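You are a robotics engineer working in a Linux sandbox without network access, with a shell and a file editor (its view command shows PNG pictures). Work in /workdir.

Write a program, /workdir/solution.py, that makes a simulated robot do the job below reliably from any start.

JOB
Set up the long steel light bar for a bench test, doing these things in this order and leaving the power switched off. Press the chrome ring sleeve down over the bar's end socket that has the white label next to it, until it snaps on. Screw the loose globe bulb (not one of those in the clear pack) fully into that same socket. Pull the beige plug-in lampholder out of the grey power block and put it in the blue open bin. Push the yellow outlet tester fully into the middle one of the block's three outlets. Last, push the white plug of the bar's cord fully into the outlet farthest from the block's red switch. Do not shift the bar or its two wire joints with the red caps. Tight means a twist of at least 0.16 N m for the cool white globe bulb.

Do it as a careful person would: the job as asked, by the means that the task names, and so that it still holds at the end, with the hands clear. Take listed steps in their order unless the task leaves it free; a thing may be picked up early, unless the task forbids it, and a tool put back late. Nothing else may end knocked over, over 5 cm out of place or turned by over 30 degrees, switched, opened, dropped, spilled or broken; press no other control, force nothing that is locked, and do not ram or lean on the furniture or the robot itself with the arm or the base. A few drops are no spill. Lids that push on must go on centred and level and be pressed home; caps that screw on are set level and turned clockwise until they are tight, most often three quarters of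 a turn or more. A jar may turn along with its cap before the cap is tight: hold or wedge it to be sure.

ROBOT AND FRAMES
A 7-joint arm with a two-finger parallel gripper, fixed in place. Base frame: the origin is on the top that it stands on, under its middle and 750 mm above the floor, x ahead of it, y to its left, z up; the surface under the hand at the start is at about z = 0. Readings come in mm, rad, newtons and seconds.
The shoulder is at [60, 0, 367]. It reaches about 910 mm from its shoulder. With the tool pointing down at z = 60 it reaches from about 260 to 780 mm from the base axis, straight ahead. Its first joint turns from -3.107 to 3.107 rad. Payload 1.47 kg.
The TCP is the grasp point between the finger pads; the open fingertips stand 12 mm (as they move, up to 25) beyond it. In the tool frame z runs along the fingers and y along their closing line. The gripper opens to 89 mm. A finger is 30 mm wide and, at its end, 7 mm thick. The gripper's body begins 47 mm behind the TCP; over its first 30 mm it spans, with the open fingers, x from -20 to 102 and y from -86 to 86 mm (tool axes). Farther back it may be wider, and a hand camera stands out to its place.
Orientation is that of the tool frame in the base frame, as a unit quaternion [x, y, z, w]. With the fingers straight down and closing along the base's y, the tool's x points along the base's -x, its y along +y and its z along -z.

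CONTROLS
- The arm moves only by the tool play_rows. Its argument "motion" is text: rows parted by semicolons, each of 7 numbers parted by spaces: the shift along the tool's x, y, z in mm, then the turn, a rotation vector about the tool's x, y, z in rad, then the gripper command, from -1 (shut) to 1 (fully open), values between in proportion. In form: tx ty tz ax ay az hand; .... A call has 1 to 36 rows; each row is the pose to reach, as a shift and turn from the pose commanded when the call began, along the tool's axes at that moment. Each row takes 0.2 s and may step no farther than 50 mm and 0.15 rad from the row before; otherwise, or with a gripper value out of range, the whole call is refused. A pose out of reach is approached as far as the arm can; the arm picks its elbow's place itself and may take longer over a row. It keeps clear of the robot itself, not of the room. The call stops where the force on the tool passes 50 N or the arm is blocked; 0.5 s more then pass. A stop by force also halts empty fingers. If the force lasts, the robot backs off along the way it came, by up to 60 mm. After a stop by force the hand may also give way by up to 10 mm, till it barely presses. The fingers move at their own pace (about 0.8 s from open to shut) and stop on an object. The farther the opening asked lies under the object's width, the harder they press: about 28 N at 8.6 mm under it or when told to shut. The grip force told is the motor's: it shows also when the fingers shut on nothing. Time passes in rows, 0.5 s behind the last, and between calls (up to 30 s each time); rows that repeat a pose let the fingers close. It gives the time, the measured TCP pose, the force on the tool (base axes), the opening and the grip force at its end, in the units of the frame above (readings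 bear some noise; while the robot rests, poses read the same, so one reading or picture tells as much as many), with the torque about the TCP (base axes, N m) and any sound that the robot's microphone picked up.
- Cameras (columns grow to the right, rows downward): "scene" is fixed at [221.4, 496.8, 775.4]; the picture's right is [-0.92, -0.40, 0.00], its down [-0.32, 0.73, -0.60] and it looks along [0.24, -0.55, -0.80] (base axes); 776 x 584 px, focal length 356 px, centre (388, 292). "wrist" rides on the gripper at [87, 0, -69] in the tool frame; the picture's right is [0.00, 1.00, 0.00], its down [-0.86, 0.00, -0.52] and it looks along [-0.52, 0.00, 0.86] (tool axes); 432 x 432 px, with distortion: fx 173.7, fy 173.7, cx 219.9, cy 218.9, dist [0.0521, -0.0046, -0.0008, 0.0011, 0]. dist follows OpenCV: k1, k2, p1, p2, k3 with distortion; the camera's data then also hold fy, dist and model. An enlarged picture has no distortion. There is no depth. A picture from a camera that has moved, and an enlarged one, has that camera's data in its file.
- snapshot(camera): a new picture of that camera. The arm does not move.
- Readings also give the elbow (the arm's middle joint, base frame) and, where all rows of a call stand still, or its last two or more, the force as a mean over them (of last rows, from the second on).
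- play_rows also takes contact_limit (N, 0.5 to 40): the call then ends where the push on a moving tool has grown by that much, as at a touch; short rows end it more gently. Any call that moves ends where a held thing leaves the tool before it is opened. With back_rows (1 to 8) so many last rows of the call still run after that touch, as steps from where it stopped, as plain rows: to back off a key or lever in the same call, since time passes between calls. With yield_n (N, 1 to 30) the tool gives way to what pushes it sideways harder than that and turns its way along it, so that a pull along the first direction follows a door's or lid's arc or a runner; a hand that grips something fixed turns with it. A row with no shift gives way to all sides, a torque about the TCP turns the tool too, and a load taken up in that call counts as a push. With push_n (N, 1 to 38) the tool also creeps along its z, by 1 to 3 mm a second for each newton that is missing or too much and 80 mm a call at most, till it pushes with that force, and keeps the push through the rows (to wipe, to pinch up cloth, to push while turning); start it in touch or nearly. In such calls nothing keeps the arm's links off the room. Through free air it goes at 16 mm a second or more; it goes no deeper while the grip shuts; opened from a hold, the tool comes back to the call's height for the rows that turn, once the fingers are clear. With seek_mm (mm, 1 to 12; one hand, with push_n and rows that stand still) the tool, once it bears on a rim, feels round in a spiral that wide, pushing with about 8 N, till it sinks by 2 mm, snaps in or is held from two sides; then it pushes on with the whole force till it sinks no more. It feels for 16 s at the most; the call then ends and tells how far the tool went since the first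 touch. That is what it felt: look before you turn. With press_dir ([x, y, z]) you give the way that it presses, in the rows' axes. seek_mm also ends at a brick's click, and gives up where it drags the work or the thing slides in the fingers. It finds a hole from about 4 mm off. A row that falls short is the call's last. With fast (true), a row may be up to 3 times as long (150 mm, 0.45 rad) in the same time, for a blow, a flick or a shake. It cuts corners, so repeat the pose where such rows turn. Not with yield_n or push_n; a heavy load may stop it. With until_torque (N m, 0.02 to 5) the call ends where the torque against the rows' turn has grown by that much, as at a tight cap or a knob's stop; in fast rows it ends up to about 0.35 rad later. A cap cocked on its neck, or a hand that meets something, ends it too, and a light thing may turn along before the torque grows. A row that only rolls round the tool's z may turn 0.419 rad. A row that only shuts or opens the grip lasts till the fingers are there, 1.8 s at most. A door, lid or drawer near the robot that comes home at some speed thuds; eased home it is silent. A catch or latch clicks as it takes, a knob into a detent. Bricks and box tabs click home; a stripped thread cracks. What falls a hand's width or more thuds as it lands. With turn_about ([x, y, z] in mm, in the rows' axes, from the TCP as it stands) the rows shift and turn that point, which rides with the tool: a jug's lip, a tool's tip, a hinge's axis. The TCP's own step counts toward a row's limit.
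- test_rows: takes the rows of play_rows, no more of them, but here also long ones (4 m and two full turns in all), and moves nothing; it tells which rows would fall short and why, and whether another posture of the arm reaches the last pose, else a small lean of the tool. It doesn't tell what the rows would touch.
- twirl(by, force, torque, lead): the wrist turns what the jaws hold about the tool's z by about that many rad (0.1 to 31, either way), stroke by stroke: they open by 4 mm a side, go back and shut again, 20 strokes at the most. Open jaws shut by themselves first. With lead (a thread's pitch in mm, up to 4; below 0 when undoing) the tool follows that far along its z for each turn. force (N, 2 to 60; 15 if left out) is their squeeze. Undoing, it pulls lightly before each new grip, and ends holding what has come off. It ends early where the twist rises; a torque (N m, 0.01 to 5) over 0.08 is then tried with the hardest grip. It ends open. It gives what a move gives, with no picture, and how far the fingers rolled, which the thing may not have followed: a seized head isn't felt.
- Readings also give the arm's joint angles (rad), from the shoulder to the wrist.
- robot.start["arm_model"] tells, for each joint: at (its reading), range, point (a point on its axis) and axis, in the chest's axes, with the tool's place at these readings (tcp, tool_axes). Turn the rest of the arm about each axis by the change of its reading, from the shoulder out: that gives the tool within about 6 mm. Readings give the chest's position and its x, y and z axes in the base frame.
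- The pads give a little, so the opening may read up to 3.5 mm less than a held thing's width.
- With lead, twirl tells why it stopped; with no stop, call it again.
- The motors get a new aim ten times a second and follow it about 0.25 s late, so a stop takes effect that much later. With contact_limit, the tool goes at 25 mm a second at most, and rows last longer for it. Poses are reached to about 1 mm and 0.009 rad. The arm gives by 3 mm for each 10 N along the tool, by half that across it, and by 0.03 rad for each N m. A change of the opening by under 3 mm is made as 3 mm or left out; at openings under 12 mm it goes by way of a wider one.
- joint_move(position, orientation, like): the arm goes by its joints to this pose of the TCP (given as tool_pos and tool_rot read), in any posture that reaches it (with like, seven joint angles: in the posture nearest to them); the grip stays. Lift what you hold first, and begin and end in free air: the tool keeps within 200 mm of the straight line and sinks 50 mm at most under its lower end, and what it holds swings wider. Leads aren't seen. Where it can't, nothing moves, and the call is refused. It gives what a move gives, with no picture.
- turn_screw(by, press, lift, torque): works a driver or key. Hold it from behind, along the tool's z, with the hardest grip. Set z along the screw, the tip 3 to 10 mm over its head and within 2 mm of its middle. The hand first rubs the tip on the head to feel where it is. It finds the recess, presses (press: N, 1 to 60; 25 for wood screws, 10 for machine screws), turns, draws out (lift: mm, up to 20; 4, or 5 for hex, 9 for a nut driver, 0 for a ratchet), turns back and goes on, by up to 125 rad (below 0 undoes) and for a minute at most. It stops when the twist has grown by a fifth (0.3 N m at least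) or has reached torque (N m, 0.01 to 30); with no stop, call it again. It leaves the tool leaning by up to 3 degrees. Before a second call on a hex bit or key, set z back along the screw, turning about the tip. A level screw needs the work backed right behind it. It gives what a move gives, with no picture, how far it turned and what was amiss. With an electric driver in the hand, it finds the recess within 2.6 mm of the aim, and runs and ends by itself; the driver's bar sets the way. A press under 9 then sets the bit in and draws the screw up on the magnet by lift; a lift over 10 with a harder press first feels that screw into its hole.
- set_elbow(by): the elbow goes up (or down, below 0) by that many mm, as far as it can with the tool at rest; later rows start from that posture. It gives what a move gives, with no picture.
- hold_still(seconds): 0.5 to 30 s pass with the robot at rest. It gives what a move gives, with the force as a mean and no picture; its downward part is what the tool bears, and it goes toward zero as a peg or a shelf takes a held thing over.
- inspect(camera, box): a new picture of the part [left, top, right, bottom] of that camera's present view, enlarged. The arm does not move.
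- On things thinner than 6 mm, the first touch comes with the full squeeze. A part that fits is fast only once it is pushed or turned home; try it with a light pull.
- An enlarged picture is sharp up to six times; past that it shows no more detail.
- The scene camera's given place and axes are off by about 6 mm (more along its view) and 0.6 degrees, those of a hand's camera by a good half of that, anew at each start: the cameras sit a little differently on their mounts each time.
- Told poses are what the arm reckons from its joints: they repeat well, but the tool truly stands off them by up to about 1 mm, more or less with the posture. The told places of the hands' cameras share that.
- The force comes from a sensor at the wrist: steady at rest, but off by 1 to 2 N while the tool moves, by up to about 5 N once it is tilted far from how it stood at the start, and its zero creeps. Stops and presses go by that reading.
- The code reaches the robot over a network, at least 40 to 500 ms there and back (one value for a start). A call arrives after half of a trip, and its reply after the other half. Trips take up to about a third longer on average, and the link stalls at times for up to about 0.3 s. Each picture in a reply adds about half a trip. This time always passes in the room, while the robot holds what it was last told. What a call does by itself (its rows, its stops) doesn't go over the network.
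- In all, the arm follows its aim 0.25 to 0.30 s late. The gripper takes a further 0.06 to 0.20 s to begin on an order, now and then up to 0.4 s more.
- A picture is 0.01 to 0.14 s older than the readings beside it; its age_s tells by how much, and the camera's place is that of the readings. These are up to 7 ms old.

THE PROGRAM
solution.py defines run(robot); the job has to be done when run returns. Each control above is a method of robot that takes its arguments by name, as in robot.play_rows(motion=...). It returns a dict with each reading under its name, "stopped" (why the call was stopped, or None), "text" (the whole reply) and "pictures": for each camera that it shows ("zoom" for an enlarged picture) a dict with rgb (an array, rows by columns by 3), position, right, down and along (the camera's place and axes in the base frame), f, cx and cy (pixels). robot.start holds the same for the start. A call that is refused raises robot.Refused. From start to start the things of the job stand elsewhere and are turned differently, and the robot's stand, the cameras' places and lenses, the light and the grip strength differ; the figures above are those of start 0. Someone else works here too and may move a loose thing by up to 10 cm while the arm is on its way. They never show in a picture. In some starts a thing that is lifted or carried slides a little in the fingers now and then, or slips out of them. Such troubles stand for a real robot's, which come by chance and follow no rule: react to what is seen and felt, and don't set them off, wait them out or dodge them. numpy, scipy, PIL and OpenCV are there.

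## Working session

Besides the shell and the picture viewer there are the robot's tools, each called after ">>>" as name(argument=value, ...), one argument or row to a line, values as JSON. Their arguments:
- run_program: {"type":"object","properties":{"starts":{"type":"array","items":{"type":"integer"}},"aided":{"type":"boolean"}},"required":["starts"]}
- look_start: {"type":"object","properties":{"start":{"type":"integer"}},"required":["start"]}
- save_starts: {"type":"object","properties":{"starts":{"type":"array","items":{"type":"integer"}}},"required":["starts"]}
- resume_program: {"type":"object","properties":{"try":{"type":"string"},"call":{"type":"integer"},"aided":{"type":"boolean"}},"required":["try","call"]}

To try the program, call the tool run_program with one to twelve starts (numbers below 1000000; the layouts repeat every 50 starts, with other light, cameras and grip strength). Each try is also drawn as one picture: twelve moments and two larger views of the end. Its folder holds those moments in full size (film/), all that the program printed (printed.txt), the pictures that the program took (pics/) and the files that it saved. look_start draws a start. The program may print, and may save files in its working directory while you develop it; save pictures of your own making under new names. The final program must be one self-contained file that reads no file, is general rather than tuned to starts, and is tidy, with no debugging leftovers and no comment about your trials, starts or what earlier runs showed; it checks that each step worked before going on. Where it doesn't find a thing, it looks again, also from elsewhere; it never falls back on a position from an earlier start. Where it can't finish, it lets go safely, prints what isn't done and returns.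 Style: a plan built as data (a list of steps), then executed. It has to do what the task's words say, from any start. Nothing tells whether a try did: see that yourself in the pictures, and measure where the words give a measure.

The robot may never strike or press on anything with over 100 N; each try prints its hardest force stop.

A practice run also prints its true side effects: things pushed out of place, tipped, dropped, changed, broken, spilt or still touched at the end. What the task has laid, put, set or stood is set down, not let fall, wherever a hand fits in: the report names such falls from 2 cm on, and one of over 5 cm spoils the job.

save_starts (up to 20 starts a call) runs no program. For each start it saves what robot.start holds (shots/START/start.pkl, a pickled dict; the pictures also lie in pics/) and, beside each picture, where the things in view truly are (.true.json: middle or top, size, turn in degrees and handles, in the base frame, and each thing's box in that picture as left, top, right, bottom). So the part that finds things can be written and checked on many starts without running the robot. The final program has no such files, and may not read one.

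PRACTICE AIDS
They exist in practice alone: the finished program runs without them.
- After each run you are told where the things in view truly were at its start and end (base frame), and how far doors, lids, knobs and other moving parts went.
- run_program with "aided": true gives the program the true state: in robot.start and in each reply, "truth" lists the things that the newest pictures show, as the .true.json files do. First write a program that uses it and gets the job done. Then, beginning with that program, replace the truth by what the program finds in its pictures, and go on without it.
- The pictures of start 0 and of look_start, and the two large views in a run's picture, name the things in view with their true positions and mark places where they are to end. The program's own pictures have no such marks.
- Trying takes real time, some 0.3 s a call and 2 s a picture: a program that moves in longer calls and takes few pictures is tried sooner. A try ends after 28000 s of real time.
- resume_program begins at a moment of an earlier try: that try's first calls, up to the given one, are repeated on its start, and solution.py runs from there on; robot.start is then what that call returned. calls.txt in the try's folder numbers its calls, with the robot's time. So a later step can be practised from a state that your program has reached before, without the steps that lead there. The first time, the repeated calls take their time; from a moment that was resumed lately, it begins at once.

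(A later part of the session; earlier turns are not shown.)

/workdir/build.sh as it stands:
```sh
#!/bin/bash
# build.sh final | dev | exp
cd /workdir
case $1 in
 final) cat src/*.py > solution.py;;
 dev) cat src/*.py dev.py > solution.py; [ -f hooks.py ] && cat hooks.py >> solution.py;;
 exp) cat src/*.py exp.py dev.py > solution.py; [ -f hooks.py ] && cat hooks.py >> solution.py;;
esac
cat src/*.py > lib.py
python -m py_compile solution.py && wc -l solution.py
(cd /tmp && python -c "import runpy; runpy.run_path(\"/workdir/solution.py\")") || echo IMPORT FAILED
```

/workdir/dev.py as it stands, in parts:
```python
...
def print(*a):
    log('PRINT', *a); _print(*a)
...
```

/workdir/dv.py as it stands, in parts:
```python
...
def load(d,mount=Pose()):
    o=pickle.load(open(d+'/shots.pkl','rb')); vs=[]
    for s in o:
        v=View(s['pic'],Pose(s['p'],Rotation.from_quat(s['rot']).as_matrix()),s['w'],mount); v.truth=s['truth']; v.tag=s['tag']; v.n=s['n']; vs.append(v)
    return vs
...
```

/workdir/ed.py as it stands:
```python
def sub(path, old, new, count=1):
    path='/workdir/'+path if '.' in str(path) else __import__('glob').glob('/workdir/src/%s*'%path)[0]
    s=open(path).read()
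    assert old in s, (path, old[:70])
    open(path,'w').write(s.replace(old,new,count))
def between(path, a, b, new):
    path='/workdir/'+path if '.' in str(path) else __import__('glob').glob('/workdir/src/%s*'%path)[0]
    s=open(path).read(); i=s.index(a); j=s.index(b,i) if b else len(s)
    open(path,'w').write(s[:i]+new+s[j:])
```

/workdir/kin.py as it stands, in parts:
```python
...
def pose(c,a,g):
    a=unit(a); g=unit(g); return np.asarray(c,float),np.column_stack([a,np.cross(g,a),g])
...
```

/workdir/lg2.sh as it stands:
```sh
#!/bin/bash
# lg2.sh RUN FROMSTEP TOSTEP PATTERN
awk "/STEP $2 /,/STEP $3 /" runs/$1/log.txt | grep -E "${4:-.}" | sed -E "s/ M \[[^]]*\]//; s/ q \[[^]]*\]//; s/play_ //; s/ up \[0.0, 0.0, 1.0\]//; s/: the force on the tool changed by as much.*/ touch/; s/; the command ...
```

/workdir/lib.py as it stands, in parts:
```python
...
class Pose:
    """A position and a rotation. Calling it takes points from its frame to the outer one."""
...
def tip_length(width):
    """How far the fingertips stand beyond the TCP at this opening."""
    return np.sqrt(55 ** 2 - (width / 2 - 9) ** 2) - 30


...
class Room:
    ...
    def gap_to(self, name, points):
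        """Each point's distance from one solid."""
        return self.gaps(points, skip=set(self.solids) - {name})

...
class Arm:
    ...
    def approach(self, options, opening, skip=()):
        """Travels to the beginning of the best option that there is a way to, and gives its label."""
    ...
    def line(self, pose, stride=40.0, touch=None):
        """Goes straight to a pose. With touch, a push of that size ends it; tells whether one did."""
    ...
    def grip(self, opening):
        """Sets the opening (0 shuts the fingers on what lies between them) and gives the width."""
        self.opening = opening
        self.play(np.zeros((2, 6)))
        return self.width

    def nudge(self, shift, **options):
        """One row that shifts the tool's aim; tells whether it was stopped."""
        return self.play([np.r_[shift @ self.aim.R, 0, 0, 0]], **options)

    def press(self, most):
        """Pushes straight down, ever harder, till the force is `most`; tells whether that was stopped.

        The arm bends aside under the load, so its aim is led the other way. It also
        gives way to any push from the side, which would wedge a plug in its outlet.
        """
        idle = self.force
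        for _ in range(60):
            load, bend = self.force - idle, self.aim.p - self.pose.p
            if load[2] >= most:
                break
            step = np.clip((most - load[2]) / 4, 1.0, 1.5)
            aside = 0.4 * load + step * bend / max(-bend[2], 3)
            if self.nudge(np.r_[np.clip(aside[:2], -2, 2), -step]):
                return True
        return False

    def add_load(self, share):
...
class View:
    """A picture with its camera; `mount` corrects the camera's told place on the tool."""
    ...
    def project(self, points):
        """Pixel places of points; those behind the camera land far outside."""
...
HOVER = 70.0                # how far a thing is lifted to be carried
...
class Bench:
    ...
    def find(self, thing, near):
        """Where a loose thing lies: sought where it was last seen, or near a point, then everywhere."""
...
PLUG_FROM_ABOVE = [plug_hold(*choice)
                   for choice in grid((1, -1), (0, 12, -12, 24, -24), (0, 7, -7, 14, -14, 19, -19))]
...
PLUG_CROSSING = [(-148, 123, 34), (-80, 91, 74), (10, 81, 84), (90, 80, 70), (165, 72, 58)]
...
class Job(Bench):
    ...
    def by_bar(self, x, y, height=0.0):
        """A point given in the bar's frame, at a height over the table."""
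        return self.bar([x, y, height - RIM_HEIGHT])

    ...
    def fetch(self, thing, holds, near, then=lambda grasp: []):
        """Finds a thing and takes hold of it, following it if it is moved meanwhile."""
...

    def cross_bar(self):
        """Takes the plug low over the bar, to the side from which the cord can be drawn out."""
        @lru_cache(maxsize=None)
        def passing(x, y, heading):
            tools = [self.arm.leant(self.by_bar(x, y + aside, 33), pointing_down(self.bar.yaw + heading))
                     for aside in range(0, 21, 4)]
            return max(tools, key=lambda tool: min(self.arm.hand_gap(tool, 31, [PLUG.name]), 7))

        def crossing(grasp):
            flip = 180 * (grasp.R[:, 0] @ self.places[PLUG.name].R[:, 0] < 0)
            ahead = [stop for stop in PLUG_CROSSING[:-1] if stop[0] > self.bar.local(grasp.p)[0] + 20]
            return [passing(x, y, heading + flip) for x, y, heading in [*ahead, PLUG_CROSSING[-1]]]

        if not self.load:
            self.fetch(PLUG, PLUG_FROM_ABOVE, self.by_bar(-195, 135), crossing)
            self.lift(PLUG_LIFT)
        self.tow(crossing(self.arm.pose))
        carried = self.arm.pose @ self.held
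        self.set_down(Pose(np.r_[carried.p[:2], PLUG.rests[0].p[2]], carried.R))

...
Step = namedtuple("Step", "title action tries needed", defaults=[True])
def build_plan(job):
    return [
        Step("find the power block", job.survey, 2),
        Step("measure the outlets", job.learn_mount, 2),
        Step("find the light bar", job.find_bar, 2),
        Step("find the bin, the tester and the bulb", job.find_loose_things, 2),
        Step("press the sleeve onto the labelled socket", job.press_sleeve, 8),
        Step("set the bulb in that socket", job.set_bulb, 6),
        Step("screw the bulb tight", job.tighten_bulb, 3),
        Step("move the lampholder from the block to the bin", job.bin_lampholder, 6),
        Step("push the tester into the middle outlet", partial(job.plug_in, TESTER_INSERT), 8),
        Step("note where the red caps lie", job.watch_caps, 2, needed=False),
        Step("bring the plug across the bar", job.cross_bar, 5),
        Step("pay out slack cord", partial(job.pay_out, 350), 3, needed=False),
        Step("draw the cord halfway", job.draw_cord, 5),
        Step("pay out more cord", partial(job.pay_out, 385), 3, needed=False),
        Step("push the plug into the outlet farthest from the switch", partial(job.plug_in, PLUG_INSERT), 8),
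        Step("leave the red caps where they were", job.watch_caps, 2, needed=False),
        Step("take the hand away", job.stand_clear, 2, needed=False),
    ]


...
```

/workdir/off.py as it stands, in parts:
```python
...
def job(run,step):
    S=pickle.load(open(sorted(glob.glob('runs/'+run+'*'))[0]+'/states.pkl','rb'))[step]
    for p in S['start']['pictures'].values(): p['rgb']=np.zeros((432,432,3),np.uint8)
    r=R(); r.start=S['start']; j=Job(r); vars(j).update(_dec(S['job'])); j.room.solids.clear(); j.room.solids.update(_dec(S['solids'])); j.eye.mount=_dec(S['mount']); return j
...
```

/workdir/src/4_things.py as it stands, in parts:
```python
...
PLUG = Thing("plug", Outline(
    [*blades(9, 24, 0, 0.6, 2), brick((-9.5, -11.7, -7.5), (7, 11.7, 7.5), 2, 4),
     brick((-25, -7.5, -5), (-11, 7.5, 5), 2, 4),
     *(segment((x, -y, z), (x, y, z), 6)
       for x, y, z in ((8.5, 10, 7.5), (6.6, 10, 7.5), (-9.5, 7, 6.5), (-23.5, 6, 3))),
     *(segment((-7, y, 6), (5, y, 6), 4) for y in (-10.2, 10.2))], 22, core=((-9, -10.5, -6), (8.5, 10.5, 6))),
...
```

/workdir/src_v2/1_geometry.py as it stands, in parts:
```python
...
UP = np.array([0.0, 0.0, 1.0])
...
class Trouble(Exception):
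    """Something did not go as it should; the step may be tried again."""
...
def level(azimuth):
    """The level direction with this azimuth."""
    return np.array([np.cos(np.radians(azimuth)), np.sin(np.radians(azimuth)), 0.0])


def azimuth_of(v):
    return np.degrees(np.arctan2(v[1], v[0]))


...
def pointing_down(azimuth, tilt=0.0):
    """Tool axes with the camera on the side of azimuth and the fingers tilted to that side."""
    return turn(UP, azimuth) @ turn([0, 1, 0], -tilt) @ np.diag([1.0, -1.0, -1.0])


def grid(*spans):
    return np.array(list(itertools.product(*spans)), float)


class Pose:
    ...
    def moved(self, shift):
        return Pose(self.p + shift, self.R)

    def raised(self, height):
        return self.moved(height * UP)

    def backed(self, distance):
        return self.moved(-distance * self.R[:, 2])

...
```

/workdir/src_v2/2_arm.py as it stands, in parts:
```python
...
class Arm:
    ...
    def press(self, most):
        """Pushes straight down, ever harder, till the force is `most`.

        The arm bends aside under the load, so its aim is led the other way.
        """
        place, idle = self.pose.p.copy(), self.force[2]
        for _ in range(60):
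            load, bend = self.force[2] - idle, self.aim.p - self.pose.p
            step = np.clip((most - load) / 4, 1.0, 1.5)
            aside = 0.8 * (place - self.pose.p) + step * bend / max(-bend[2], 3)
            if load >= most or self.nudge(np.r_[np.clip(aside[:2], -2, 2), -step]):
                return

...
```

View /workdir/v/s.png

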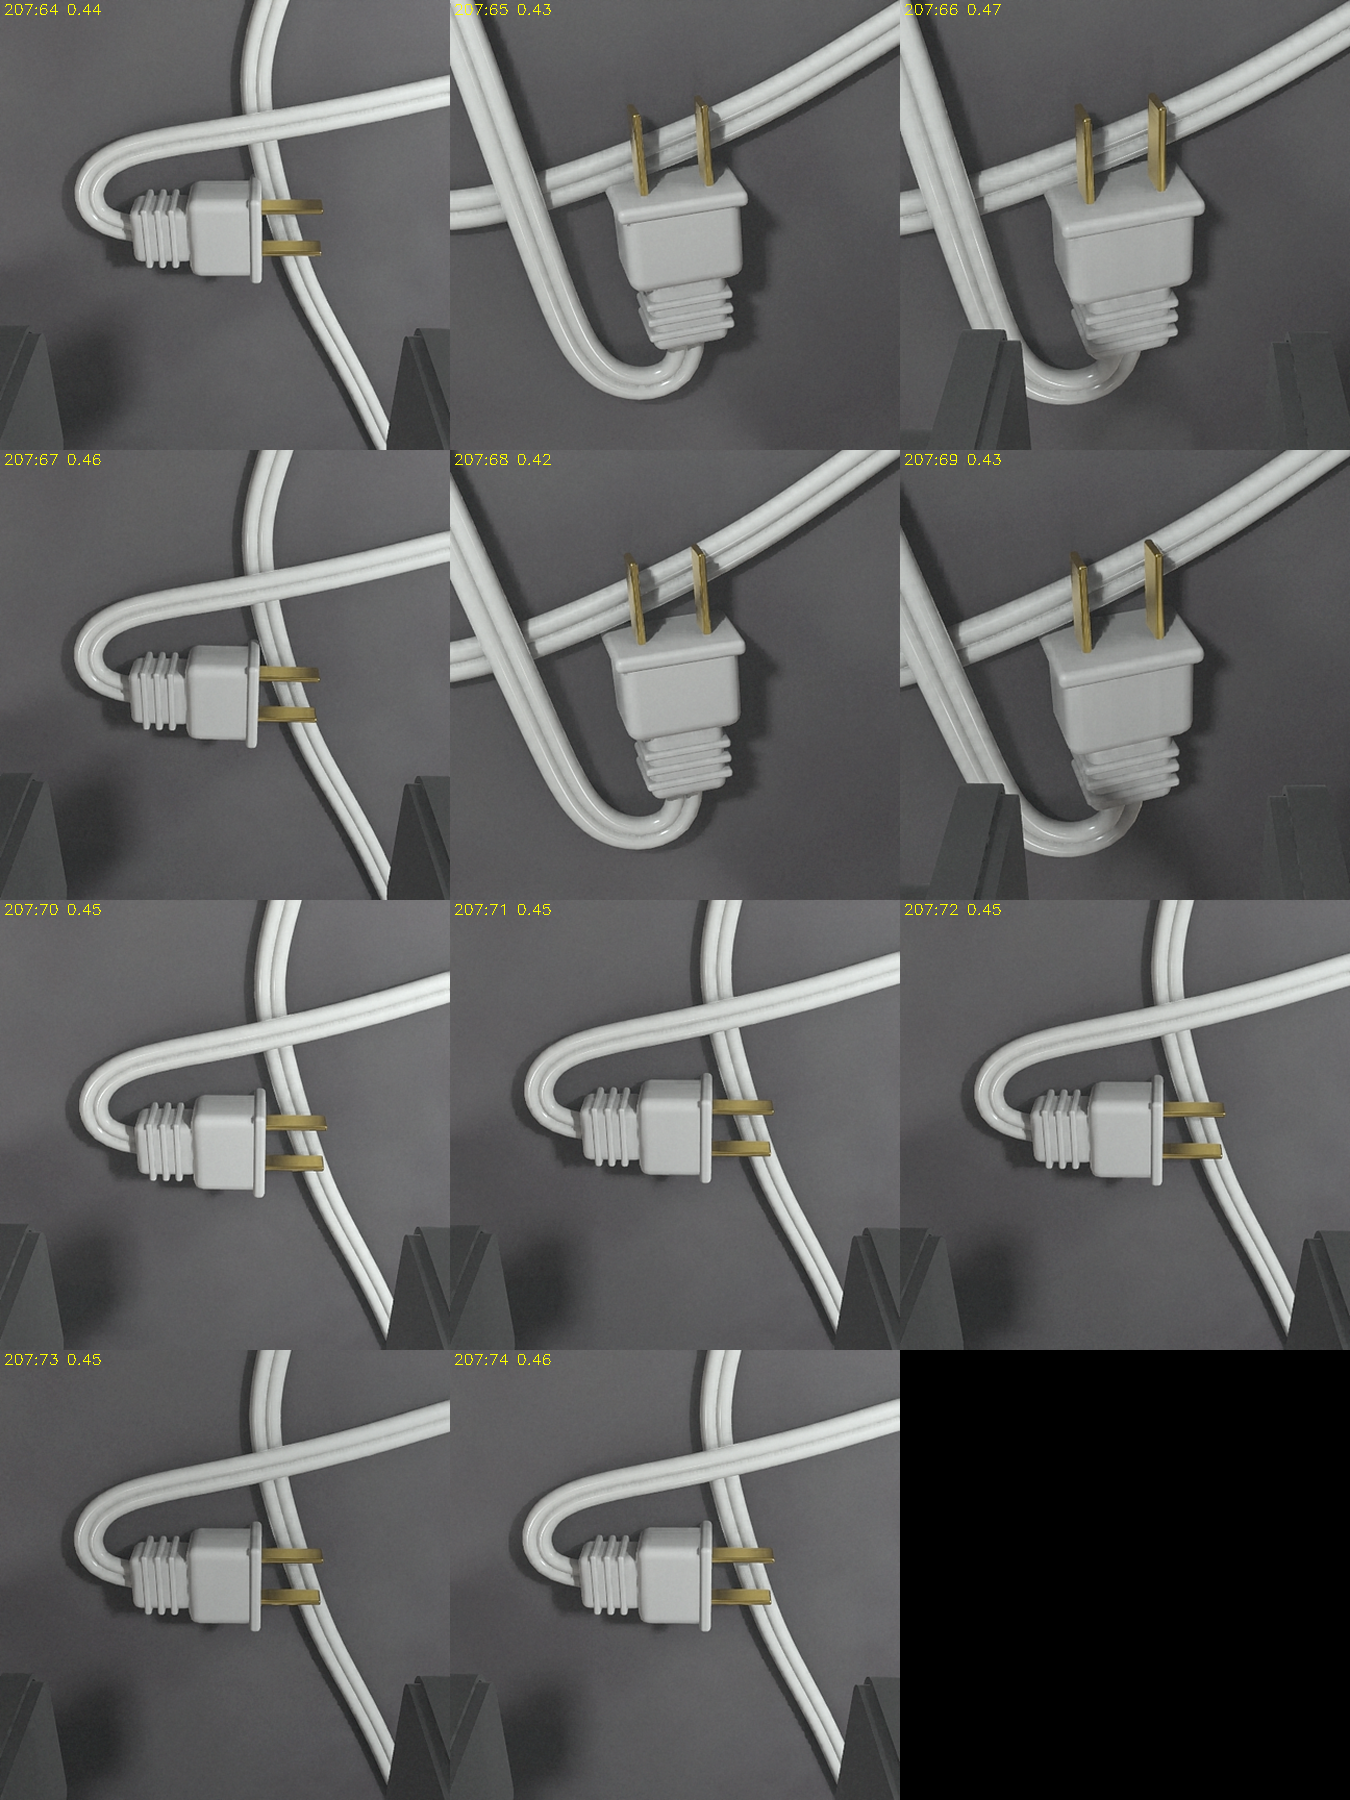

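```bash
cd /workdir; cat src/3_eye.py | sed -n 1,140p; ls runs/082_start207/film
```

```text
# ---------------------------------------------------------------- outlines
# A part of an outline takes camera places (n, 3) in the thing's frame and gives
# edge points (n, m, 3), the edges' directions there and which of them count.

def drawn(points, directions):
    def part(eyes):
        shape = (len(eyes), len(points), 3)
        return np.broadcast_to(points, shape), np.broadcast_to(directions, shape), np.ones(shape[:2], bool)
    return part


def segment(a, b, count):
    points = np.linspace(a, b, 2 * count + 1)[1::2]
    return drawn(points, np.tile(unit(np.subtract(b, a)), (count, 1)))


def ring(centre, radius, count):
    outward = np.array([level(angle) for angle in np.arange(count) * 360 / count])
    return drawn(centre + radius * outward, np.cross(UP, outward))


def rectangle(centre, half_x, half_y, count, corner=0.0):
    """The four sides of a level rectangle, short of its rounded corners."""
    x, y = half_x - corner, half_y - corner
    return [segment(np.add(centre, a), np.add(centre, b), count) for side in (1, -1) for a, b in (
        ((side * half_x, -y, 0), (side * half_x, y, 0)), ((-x, side * half_y, 0), (x, side * half_y, 0)))]


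def ball(radius, count):
    angles = (np.arange(count) * 2 * np.pi / count)[:, None]

    def part(eyes):
        distance = np.maximum(norm(eyes, axis=1), 1.1 * radius)[:, None, None]
        toward = eyes[:, None] / distance
        u = unit(np.cross(toward, [0.1, 1, 0]))
        outward = u * np.cos(angles) + np.cross(toward, u) * np.sin(angles)
        near = radius / distance
        points = radius * (near * toward + np.sqrt(1 - near ** 2) * outward)
        return points, np.cross(toward, outward), np.ones(points.shape[:2], bool)
    return part


def brick(low, high, rounding, spacing):
    """The silhouette of a box with rounded edges; a rod is a box that is all rounding."""
    low, high = np.add(low, rounding), np.subtract(high, rounding)
    points, directions, faces = [], [], []
    for axis in np.nonzero(high - low > 1)[0]:
        others = np.eye(3)[[axis - 1, axis - 2]]
        for signs in grid((1, -1), (1, -1)):
            normals = others * signs[:, None]
            count = max(1, round((high - low)[axis] / spacing))
            for place in np.linspace(low[axis], high[axis], 2 * count + 1)[1::2]:
                point = np.where(normals.sum(axis=0) > 0, high, low)
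                point[axis] = place
                points.append(point), directions.append(np.eye(3)[axis]), faces.append(normals)
    points, directions, faces = np.array(points), np.array(directions), np.array(faces)

    def part(eyes):
        sight = eyes[:, None] - points
        outward = unit(np.cross(sight, directions))
        outward *= np.sign((outward * faces.sum(axis=1)).sum(axis=2, keepdims=True))
        grazed = (sight * faces[:, 0]).sum(axis=2) * (sight * faces[:, 1]).sum(axis=2) < 0
        return points + rounding * outward, np.broadcast_to(directions, sight.shape), grazed
    return part


class Outline:
    """The edges that a thing shows. `core` is a box inside it that hides what lies behind."""

    def __init__(self, parts, size, core=None, tinted=False):
        self.parts, self.size, self.core, self.tinted = parts, size, core, tinted

    def seen_from(self, eyes):
        points, directions, shown = (np.concatenate(arrays, axis=1)
                                     for arrays in zip(*(part(eyes) for part in self.parts)))
        if self.core is not None:
            sight = eyes[:, None] - points + 1e-6
            a, b = ((np.array(corner) - points) / sight for corner in self.core)
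            shown = shown & (np.maximum(np.minimum(a, b).max(axis=2), 0) > np.maximum(a, b).min(axis=2))
        return points, directions, shown


# ---------------------------------------------------------------- pictures

class View:
    """A picture with its camera; `mount` corrects the camera's told place on the tool."""

    def __init__(self, picture, tool, width, mount):
        self.rgb, self.tool, self.width = picture["rgb"], tool, width
        axes = np.column_stack([picture["right"], picture["down"], picture["along"]])
        self.told = tool.inverse() @ Pose(picture["position"], axes)
        self.focal = np.array([picture["f"], picture.get("fy", picture["f"])])
        self.centre = np.array([picture["cx"], picture["cy"]]) - 0.5
        self.distortion = np.array(picture.get("dist", np.zeros(5)), float)
        self.set_mount(mount)
        self.clear = self.clear_of_hand()
        self.fields = {}

    def set_mount(self, mount):
        self.camera = self.tool @ mount @ self.told

    def project(self, points):
        """Pixel places of points; those behind the camera land far outside."""
        local = self.camera.local(points)
        depth = np.maximum(local[..., 2], 1e-3)
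        x, y = np.clip(local[..., 0] / depth, -2, 2), np.clip(local[..., 1] / depth, -2, 2)
        k1, k2, p1, p2, _ = self.distortion
        r = x * x + y * y
        gain = 1 + k1 * r + k2 * r * r
        return self.centre + self.focal * np.stack([x * gain + 2 * p1 * x * y + p2 * (r + 2 * x * x),
                                                    y * gain + 2 * p2 * x * y + p1 * (r + 2 * y * y)], axis=-1)

    def clear_of_hand(self):
        """1 where the picture shows the room, 0 where the gripper is in the way."""
        clear = np.ones(self.rgb.shape[:2], np.float32)
        half, tip = self.width / 2, tip_length(self.width)
        pieces = [grid((-30, 28), (-62, 62), (-70, -46))]
        for side in 1, -1:
            pieces.append(grid((-16, 16), side * (half + np.array([-1, 13])), (tip + 1.5, tip - 40)))
            pieces.append(np.vstack([grid((-17, 17), side * (half + np.array([2, 26])), (tip - 32, tip - 55)),
                                     grid((-17, 17), side * np.array([20, half + 45]), (-60,))]))
        for piece in pieces:
            cv2.fillConvexPoly(clear, cv2.convexHull(self.project(self.tool(piece)).astype(np.int32)), 0)
        return clear

    def logs(self, blur):
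        return cv2.GaussianBlur(np.log(self.rgb.astype(np.float32) + 14), (0, 0), blur)

    def edges(self, tinted, spread):
        """How clearly an edge runs through each pixel, as a vector at twice the edge's angle."""
        if (tinted, spread) not in self.fields:
            if spread:
                field = cv2.GaussianBlur(self.edges(tinted, 0), (0, 0), spread) * np.hypot(1, spread / 1.5)
                field[..., 2] = self.clear
            else:
                blur = 0.8 if self.distortion.any() else 1.3
                logs = self.logs(blur)
                if tinted:
00_0s.png
01_37s.png
02_65s.png
03_101s.png
04_128s.png
05_181s.png
06_233s.png
07_322s.png
08_407s.png
09_570s.png
10_666s.png
11_762s.png
```

```bash
cd /workdir; cat off.py; cat > t51.py <<'E'
import pickle,sys,cv2,numpy as np
from lib import *
S=pickle.load(open('runs/082_start207/shots.pkl','rb'))
st=pickle.load(open('runs/082_start207/states.pkl','rb'))
out=[]
for i,s in enumerate(S):
    tool=Pose(s['p'],Rotation.from_quat(s['rot']).as_matrix())
    v=View(s['pic'],tool,s['w'],Pose(*s['mount']))
    P=np.array([(135,218,100),(135,218,0),(70,218,100),(70,218,0)],float)
    uv=v.project(P); h,w=v.rgb.shape[:2]
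    ok=((uv>0)&(uv<(w,h))).all(axis=1)
    if ok.sum()>=2:
        im=np.ascontiguousarray(v.rgb); k=800/w; im=cv2.resize(im,None,fx=k,fy=k,interpolation=cv2.INTER_CUBIC)
        for a,b in (((-145,218,100),(135,218,100)),((-145,218,0),(135,218,0)),((135,218,0),(135,218,100)),((135,218,100),(135,0,100)),((135,218,0),(135,0,0))):
            for p in v.project(np.linspace(a,b,20)): cv2.circle(im,tuple((p*k).astype(int)),2,(255,0,0),-1)
        print(i,s['tag'],s['p']); out.append(cv2.resize(im,(800,800)))
cv2.imwrite('v/s.png',np.hstack(out[-2:])[...,::-1])
E
python t51.py
```

```text
# offline Job rebuilt from a saved step state
import pickle,glob,time,numpy as np
from lib import *
np.set_printoptions(precision=2,suppress=True,linewidth=200)
def _dec(v):
    if isinstance(v, tuple) and len(v) == 3 and isinstance(v[0], str) and v[0] == 'Pose': return Pose(v[1], v[2])
    if isinstance(v, dict): return {k: _dec(x) for k, x in v.items()}
    if type(v) in (tuple, list): return type(v)(_dec(x) for x in v)
    return v
class R: Refused=RuntimeError
def job(run,step):
    S=pickle.load(open(sorted(glob.glob('runs/'+run+'*'))[0]+'/states.pkl','rb'))[step]
    for p in S['start']['pictures'].values(): p['rgb']=np.zeros((432,432,3),np.uint8)
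    r=R(); r.start=S['start']; j=Job(r); vars(j).update(_dec(S['job'])); j.room.solids.clear(); j.room.solids.update(_dec(S['solids'])); j.eye.mount=_dec(S['mount']); return j
def why(j,path,opening,skip=()):
    a=j.arm
    for p in path:
        gs={n:a.hand_gap(p,opening,[m for m in j.room.solids if m not in (n,'table')]) for n in j.room.solids if n not in (*skip,'table')}
        n=min(gs,key=gs.get); qs=a.kin.postures(p)
        print(p.p,'wrist %.0f'%norm(p.backed(247).p-a.kin.shoulder),n,'%.0f'%gs[n],[(q.round(1).tolist(),round(a.link_gap(q,skip))) for q in qs[:2]])
0 survey>wide [275.3, -256.1, 310.9]
1 survey>wide [389.0, 58.8, 310.8]
2 survey>wide [201.0, 302.3, 311.3]
8 find_bar>wide [305.8, 202.7, 237.8]
9 find_bar>views_of>zoom [286.1, 213.2, 200.2]
12 find_loose_things>find>wide [366.6, -160.5, 209.5]
14 find_loose_things>find>wide [405.9, 43.9, 260.0]
17 press_sleeve>fetch>find>wide [305.0, 169.9, 218.8]
21 press_sleeve>line_up>follow_slide>zoom [279.0, 152.6, 91.5]
26 set_bulb>line_up>follow_slide>zoom [279.4, 152.5, 126.2]
63 cross_bar>fetch>find>zoom [73.6, 297.2, 204.7]
64 cross_bar>fetch>find>examine>zoom [71.6, 275.1, 94.1]
67 cross_bar>fetch>find>examine>zoom [71.8, 274.6, 93.8]
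70 cross_bar>fetch>find>examine>zoom [70.6, 269.7, 93.6]
71 cross_bar>fetch>find>examine>zoom [71.7, 263.8, 94.1]
72 cross_bar>fetch>find>examine>zoom [71.4, 263.9, 94.3]
73 cross_bar>fetch>find>examine>zoom [72.2, 264.1, 94.2]
74 cross_bar>fetch>find>examine>zoom [71.6, 264.1, 94.0]
```

View /workdir/v/s.png

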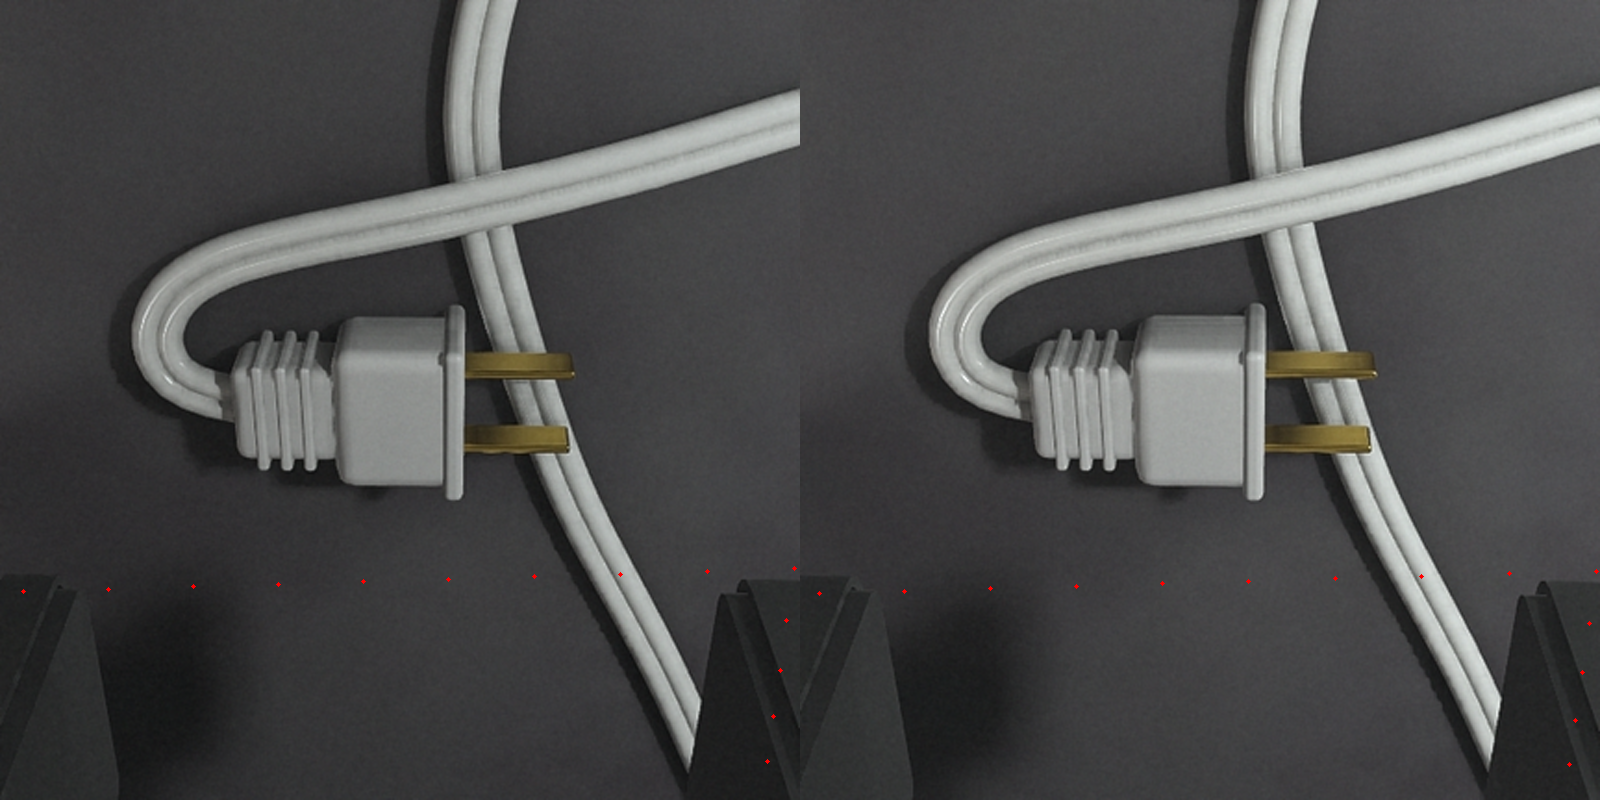

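```bash
cd /workdir; sed -i 's/if ok.sum()>=2:/if i in (2,8,17,63):/; s/np.hstack(out\[-2:\])/np.vstack([np.hstack(out[:2]),np.hstack(out[2:])])/' t51.py; python t51.py
```

```text
2 survey>wide [201.0, 302.3, 311.3]
8 find_bar>wide [305.8, 202.7, 237.8]
17 press_sleeve>fetch>find>wide [305.0, 169.9, 218.8]
63 cross_bar>fetch>find>zoom [73.6, 297.2, 204.7]
```

View /workdir/v/s.png

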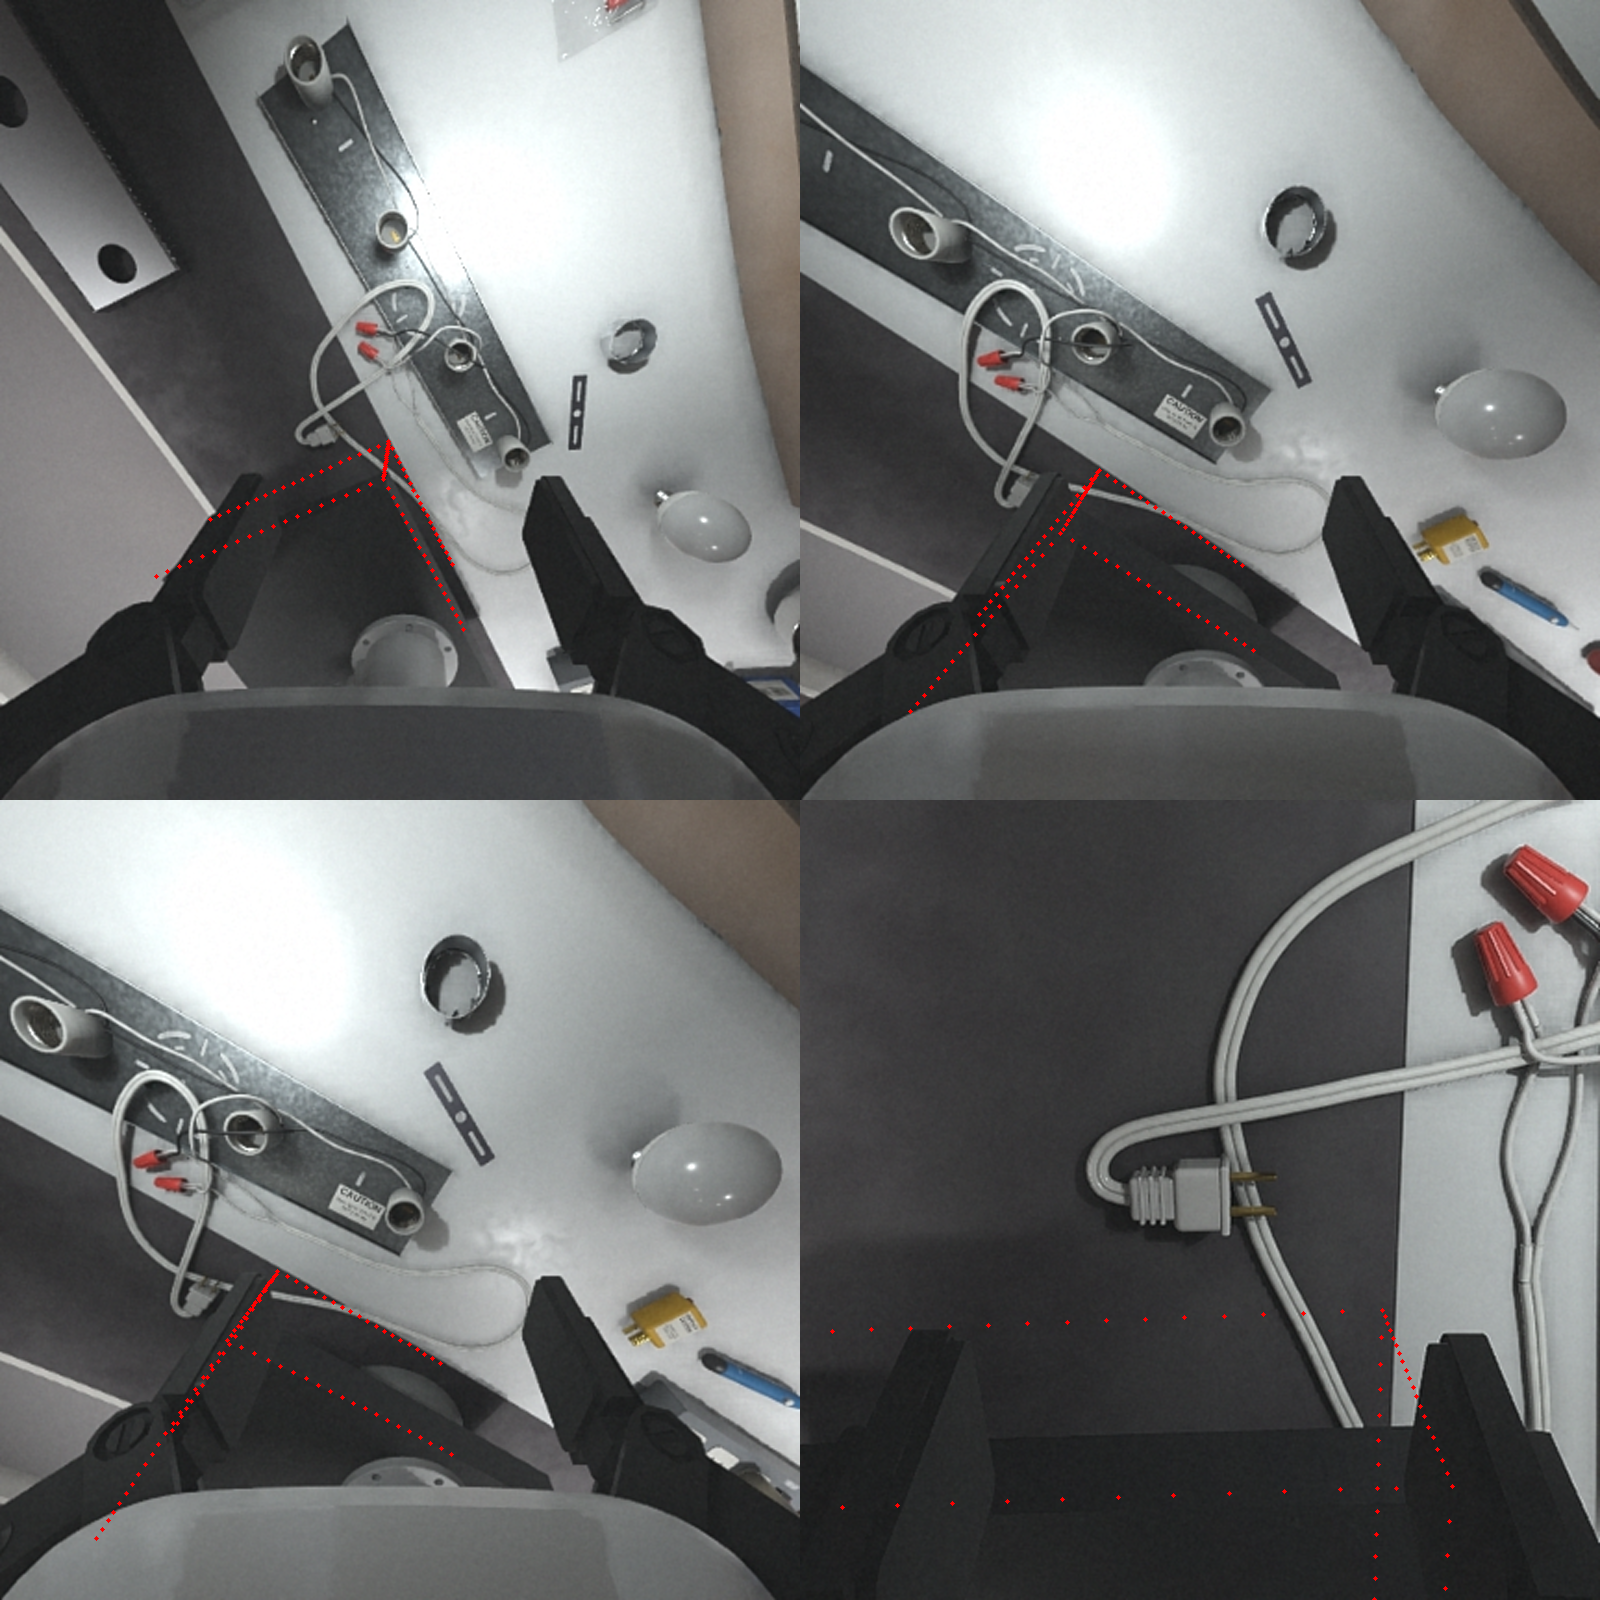

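```bash
cd /workdir; grep -n "def pointing_down" -A 8 src/1_geometry.py; grep -n "^PLUG = " -B 12 -A 4 src/4_things.py; python - <<'E'
from ed import *
sub(2,'''        """Pushes straight down, ever harder, till the force is `most`; tells whether that was stopped.''','''        """Pushes straight down, ever harder, till the force is `most`.''')
sub(2,'''            if load[2] >= most:
                break
            step = np.clip((most - load[2]) / 4, 1.0, 1.5)
            aside = 0.4 * load + step * bend / max(-bend[2], 3)
            if self.nudge(np.r_[np.clip(aside[:2], -2, 2), -step]):
                return True
        return False
''','''            step = np.clip((most - load[2]) / 4, 1.0, 1.5)
            aside = 0.4 * load + step * bend / max(-bend[2], 3)
            if load[2] >= most or self.nudge(np.r_[np.clip(aside[:2], -2, 2), -step]):
                return
''')
sub(6,'''    def cross_bar(self):''','''    def free_plug(self):
        """Where the robot's stand leaves no room to grasp the plug, draws it away with the fingertips on its top."""
        arm = self.arm
        for _ in range(3):
            top = self.find(PLUG, self.by_bar(-195, 135)).p + 8 * UP
            lack = 75 - self.room.gap_to("stand", top)
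            if lack < 10:
                return
            tools = [(abs(tilt) / 15, Pose(top, pointing_down(azimuth, tilt)).backed(tip_length(0)))
                     for azimuth, tilt in grid(range(0, 360, 30), (0, 10, -10, 20, -20))]
            arm.grip(0)
            tool = arm.approach([(cost, [[tool.raised(HOVER), tool]], tool) for cost, tool in tools], 0, [PLUG.name])
            arm.line(tool.raised(12), stride=15)
            arm.line(tool.raised(-3), stride=2, touch=3)
            arm.line(arm.pose.moved(lack * level(azimuth_of(top)) - UP), stride=4)
            arm.line(arm.pose.raised(HOVER), stride=15)
        raise Trouble("the plug stays close to the robot's stand")

    def cross_bar(self):''')
sub(6,'''            self.fetch(PLUG, PLUG_FROM_ABOVE, self.by_bar(-195, 135), crossing)''','''            self.fetch(PLUG, PLUG_FROM_ABOVE, self.by_bar(*PLUG_CROSSING[0][:2]), crossing)''')
sub(6,'''        Step("bring the plug across the bar"''','''        Step("make room round the plug", job.free_plug, 2, needed=False),
        Step("bring the plug across the bar"''')
sub(6,'''self.find(PLUG, self.by_bar(-195, 135)).p''','''self.find(PLUG, self.by_bar(*PLUG_CROSSING[0][:2])).p''')
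E
python res.py 082_start207 10 11; ./build.sh dev
```

```text
68:def pointing_down(azimuth, tilt=0.0):
69-    """Tool axes with the camera on the side of azimuth and the fingers tilted to that side."""
70-    return turn(UP, azimuth) @ turn([0, 1, 0], -tilt) @ np.diag([1.0, -1.0, -1.0])
71-
72-
73-def grid(*spans):
74-    return np.array(list(itertools.product(*spans)), float)
75-
76-
73-BIN = Thing("bin", Outline([brick((-52, -80, -75), (52, 80, 0), 3, 12)], 90, tinted=True),
74-            [Pose(75 * UP)], BLUE, 110, 0.25, ((-53, -83, -75), (53, 83, 0), 0))
75-
76-LABEL_UP, LABEL_DOWN = lying(0, 13.5), lying(180, 13.5)
77-ON_ONE_SIDE, ON_OTHER_SIDE = lying(90, 15.5), lying(-90, 15.5)
78-ON_ITS_END, LEANING_BACK, LEANING_OVER = (Pose(37 * UP, turn([0, 1, 0], -pitch)) for pitch in (90, 75, 105))
79-TESTER = Thing("tester", Outline(
80-    [brick((-33, -15.5, -13.5), (17.5, 15.5, 13.5), 2.5, 3), *rectangle((-7.6, 0, 13.5), 18.1, 13, 6),
81-     *blades(17.5, 33.5, -2.5, 0.75, 3), brick((15.5, -2.05, 6.95), (36, 2.05, 11.05), 2.05, 2)],
82-    30, core=((-32, -14.5, -12.5), (16.5, 14.5, 12.5)), tinted=True),
83-    [LABEL_UP, LABEL_DOWN, ON_ITS_END, LEANING_BACK, LEANING_OVER, ON_ONE_SIDE, ON_OTHER_SIDE],
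84-    YELLOW, 45, 0.3, ((-36, -16, -14), (36, 16, 14), 0), np.array([-7.7, 0, 0]), label_fits)
85:PLUG = Thing("plug", Outline(
86-    [*blades(9, 24, 0, 0.6, 2), brick((-9.5, -11.7, -7.5), (7, 11.7, 7.5), 2, 4),
87-     brick((-25, -7.5, -5), (-11, 7.5, 5), 2, 4),
88-     *(segment((x, -y, z), (x, y, z), 6)
89-       for x, y, z in ((8.5, 10, 7.5), (6.6, 10, 7.5), (-9.5, 7, 6.5), (-23.5, 6, 3))),
runs/082_start207 call 408
2092 solution.py
```

>>> resume_program(
  try="082_start207",
  call=408,
  aided=true,
)

```text
start 207: the program ran to its end; ended at 780 s after 55 calls; force stops 1, the hardest at 50 N; side effects: none; picture: runs/086_start207/film.png
truly, at the start (base frame, mm): fourth lampholder middle [279.0, 153.0, 17.0], turned to 0.0 degrees (shut -2.0, open 2.0); plug-in lampholder middle [240.0, -345.0, 53.0], turned -90.0 degrees; parts bin top [463.0, -437.0, 4.0], turned 163.0 degrees; outlet tester middle [328.0, -141.0, 14.0], turned -107.0 degrees; middle bench outlet middle [240.0, -295.0, 31.0], turned -90.0 degrees; extension cord plug middle [71.0, 270.0, 8.0], turned -91.0 degrees; left bench outlet middle [240.0, -245.0, 31.0], turned -90.0 degrees; cool white globe bulb middle [440.0, 0.0, 50.0], turned -90.0 degrees; battery cap middle [324.0, -227.0, 10.0], turned 99.0 degrees; parts dish middle [590.0, -255.0, 21.0], turned -90.0 degrees; voltage pen button middle [338.0, -314.0, 20.0], slid to -0.0 (shut 0.0, open 2.0); voltage pen middle [335.0, -300.0, 9.0], turned 99.0 degrees; test button middle [250.0, -384.0, 42.0], slid to -0.0 (shut 0.0, open 3.0); parts bin middle [463.0, -437.0, 38.0], turned 163.0 degrees; mounting crossbar middle [375.0, 159.0, 1.0], turned -111.0 degrees; power block switch middle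 [240.0, -442.0, 44.0], turned to -12.0 degrees (shut -12.0, open 12.0)
truly, at the end (base frame, mm): fourth lampholder middle [280.0, 153.0, 17.0], turned to -0.1 degrees (shut -2.0, open 2.0); plug-in lampholder middle [463.0, -441.0, 33.0], turned -47.0 degrees; outlet tester middle [237.0, -295.0, 60.0], turned -90.0 degrees; middle bench outlet middle [240.0, -295.0, 31.0], turned -90.0 degrees; extension cord plug middle [438.0, 240.0, 9.0], turned 2.0 degrees; left bench outlet middle [240.0, -245.0, 31.0], turned -90.0 degrees; mounting crossbar middle [369.0, 166.0, 1.0], turned -129.0 degrees; cool white globe bulb middle [280.0, 153.0, 66.0], turned -80.0 degrees; chrome socket sleeve middle [280.0, 153.0, 33.0], turned -90.0 degrees; third lampholder middle [265.0, 297.0, 17.0], turned to -0.0 degrees (shut -2.0, open 2.0); black lead middle [244.0, 298.0, 33.0]; white lead middle [243.0, 300.0, 30.0]; packed mirror middle [623.0, 307.0, 280.0], turned -90.0 degrees; vanity light bar middle [257.0, 369.0, 10.0], turned -84.0 degrees; extension cord middle [238.0, 141.0, 5.0]; live cord tail middle [200.0, 256.0, 3.0]
truly, parts that move: fourth lampholder turns from -2 (shut) to 2 (open) degrees: 0 at the start, -0.1 to 0 on the way, -0.1 at the end; voltage pen button slides from 0 (shut) to 2 (open) mm: -0 at the start, -0 to -0 on the way, -0 at the end; test button slides from 0 (shut) to 3 (open) mm: -0 at the start, -0 to -0 on the way, -0 at the end; power block switch turns from -12 (shut) to 12 (open) degrees: -12 at the start, -12 to -12 on the way, -12 at the end; dimmer knob turns from -135 (shut) to 135 (open) degrees: 135 at the start, 135 to 135 on the way, 135 at the end; third lampholder turns from -2 (shut) to 2 (open) degrees: 0 at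 the start, 0 to 0 on the way, -0 at the end; desk lamp shade turns from 0 (shut) to 30 (open) degrees: -0 at the start, -0 to -0 on the way, -0 at the end; second lampholder turns from -2 (shut) to 2 (open) degrees: -0 at the start, -0 to -0 on the way, -0 at the end
While trying to bring the plug across the bar: the arm fell short of a pose.
While trying to bring the plug across the bar: the arm fell short of a pose.
While trying to bring the plug across the bar: the arm fell short of a pose.
The job is done.
```

```bash
cd /workdir; W=150 ./lg2.sh 086_start207 10 12 | grep -v -E "joint|pic " | head -60
```

```text
STEP 10 make room round the plug after call 408
 CAPS black [1, 1] white [0, 0]
 SEE PLUG 0.27 [ 70.8 269.7 8. ] yaw -2 TRUE [([71, 270, 8], -91, 92)]
 CAPS vanit [0, 0]
 SEE PLUG 0.44 [ 71.2 269.9 8. ] yaw -3 TRUE [([71, 270, 8], -91, 92)]
#413 free_plug>grip t701 [ 72.1 275.5 94.2] F [0.3 0.1 0.4] w 0.0 
#415 free_plug>line t704 [ 71.2 269.1 51.9] F [-0.3 0.2 0.1] w 0.0 
#416 free_plug>line t706 [ 71.2 270.3 39.7] F [-0.5 0. 1.2] w 0.0 ["stopped in row 8 touch
#417 free_plug>line t708 [ 76.9 292.2 39.6] F [-0.8 -1.3 3.8] w 0.0 
#418 free_plug>line t710 [ 76.6 291.2 109.5] F [-0.3 0.3 0.1] w 0.0 
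#419 free_plug>find>examine>look_at>grip t712 [ 76.7 291.3 109.4] F [-0.2 0.4 0. ] w 59.5 
 CAPS vanit [0, 0]
 SEE PLUG 0.50 [ 73.7 288.8 8. ] yaw -3 TRUE [([73, 289, 8], -92, 91)]
STEP 11 bring the plug across the bar after call 421
 CAPS vanit [0, 0]
 SEE PLUG 0.49 [ 73.4 289. 8. ] yaw -4 TRUE [([73, 289, 8], -92, 91)]
#425 cross_bar>fetch>pick>grip t720 [ 73.2 289.1 138.1] F [0.1 0. 0.1] w 30.4 
 CAPS vanit [0, 0]
 SEE PLUG 0.48 [ 73. 288.3 8. ] yaw -2 TRUE [([73, 289, 8], -92, 91)]
#427 cross_bar>fetch>pick>line t721 [ 73.3 288.1 77.8] F [-0.1 0.5 0.1] w 30.4 
 CAPS vanit [0, 0]
 SEE PLUG 0.46 [ 72.6 288.4 8. ] yaw -2 TRUE [([73, 289, 8], -92, 91)]
#429 cross_bar>fetch>pick>settle>line t722 [ 73.2 287.9 78. ] F [0. 0.2 0.1] w 30.4 
#430 cross_bar>fetch>pick>line t725 [ 72.5 288.3 27.8] F [0. 0.3 0.6] w 30.4 
#431 cross_bar>fetch>pick>grip t727 [ 72.4 288.3 27.9] F [-0.1 0.1 0.5] w 23.2 
#432 cross_bar>lift>line t728 [ 72.8 288. 52.6] F [ 0. 0.3 -0.5] w 23.2 
#433 cross_bar>tow>line t729 [ 98.2 274.5 56.9] F [-0.2 0.6 0. ] w 23.2 ["out of reach, approached as far as the arm can: row 5 (row 5: the arm would 
PRINT While trying to bring the plug across the bar: the arm fell short of a pose.
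#434 cross_bar>tow>line t730 [ 98. 274. 56.7] F [-0.3 0.4 -0.1] w 23.2 ["out of reach, approached as far as the arm can: row 1 (row 1: the arm would m
PRINT While trying to bring the plug across the bar: the arm fell short of a pose.
#435 cross_bar>tow>line t731 [ 98. 274. 56.6] F [-0.2 0.4 -0.2] w 23.2 ["out of reach, approached as far as the arm can: row 1 (row 1: the arm would m
PRINT While trying to bring the plug across the bar: the arm fell short of a pose.
#441 recover>lay>set_down>line t744 [471.2 42.7 47.7] F [0.1 0.2 0.1] w 23.2 
#442 recover>lay>set_down>touch_down>line t747 [471.4 42.4 28.8] F [-0.1 0. 0.4] w 22.8 ["stopped in row 12 touch
#443 recover>lay>set_down>let_go>grip t749 [471.4 42.5 28.7] F [-0.2 0.2 0.2] w 30.8 
#444 recover>lay>set_down>let_go>line t750 [471.1 42.2 78.7] F [0.1 0.3 0. ] w 30.8 
#445 recover>lay>set_down>let_go>line t751 [470.7 42.3 139.2] F [0. 0.3 0.2] w 30.8 
#446 cross_bar>fetch>find>examine>look_at>grip t752 [470.8 42.3 139.1] F [0.2 0.4 0.3] w 60.0 
 SEE PLUG 0.38 [470.7 42.8 8. ] yaw 99 TRUE [([472, 43, 13], 9, 102)]
#450 cross_bar>fetch>pick>grip t760 [470.8 42.7 137.9] F [0.3 0.2 0.1] w 30.8 
 SEE PLUG 0.35 [475.7 39.7 8. ] yaw 107 TRUE [([472, 43, 13], 9, 102)]
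#452 cross_bar>fetch>pick>line t762 [475.6 39.6 77.4] F [0.4 0. 0. ] w 30.8 
 SEE PLUG 0.28 [475.5 37.4 8. ] yaw 104 TRUE [([472, 43, 13], 9, 102)]
#454 cross_bar>fetch>pick>settle>line t763 [475.4 37.3 77.6] F [0.3 0. 0.3] w 30.8 
#455 cross_bar>fetch>pick>line t766 [475.4 36.8 28.2] F [0.2 0.2 0.5] w 30.8 
#456 cross_bar>fetch>pick>grip t768 [475.4 36.9 28. ] F [0.1 0.5 0.5] w 23.2 
#457 cross_bar>lift>line t769 [474.9 36.6 53.1] F [ 0.1 0.5 -0.2] w 23.2 
#458 cross_bar>tow>line t772 [436.3 240. 57.5] F [0.2 0.1 0. ] w 23.2 
#459 cross_bar>set_down>line t773 [435.9 239.9 48.3] F [0.2 0.5 0.2] w 23.2 
#460 cross_bar>set_down>touch_down>line t776 [436.6 239.8 27.7] F [0.2 0. 0.4] w 23.2 ["stopped in row 12 touch
#461 cross_bar>set_down>let_go>grip t778 [436.6 239.8 27.7] F [0. 0.3 0. ] w 31.2 
#462 cross_bar>set_down>let_go>line t779 [436.3 240.1 77.7] F [0.1 0.4 0.1] w 31.2 
#463 cross_bar>set_down>let_go>line t780 [436. 239.6 137.8] F [ 0.1 0.3 -0.1] w 31.2 
PRINT The job is done.
CPU 7.513557948000001
```

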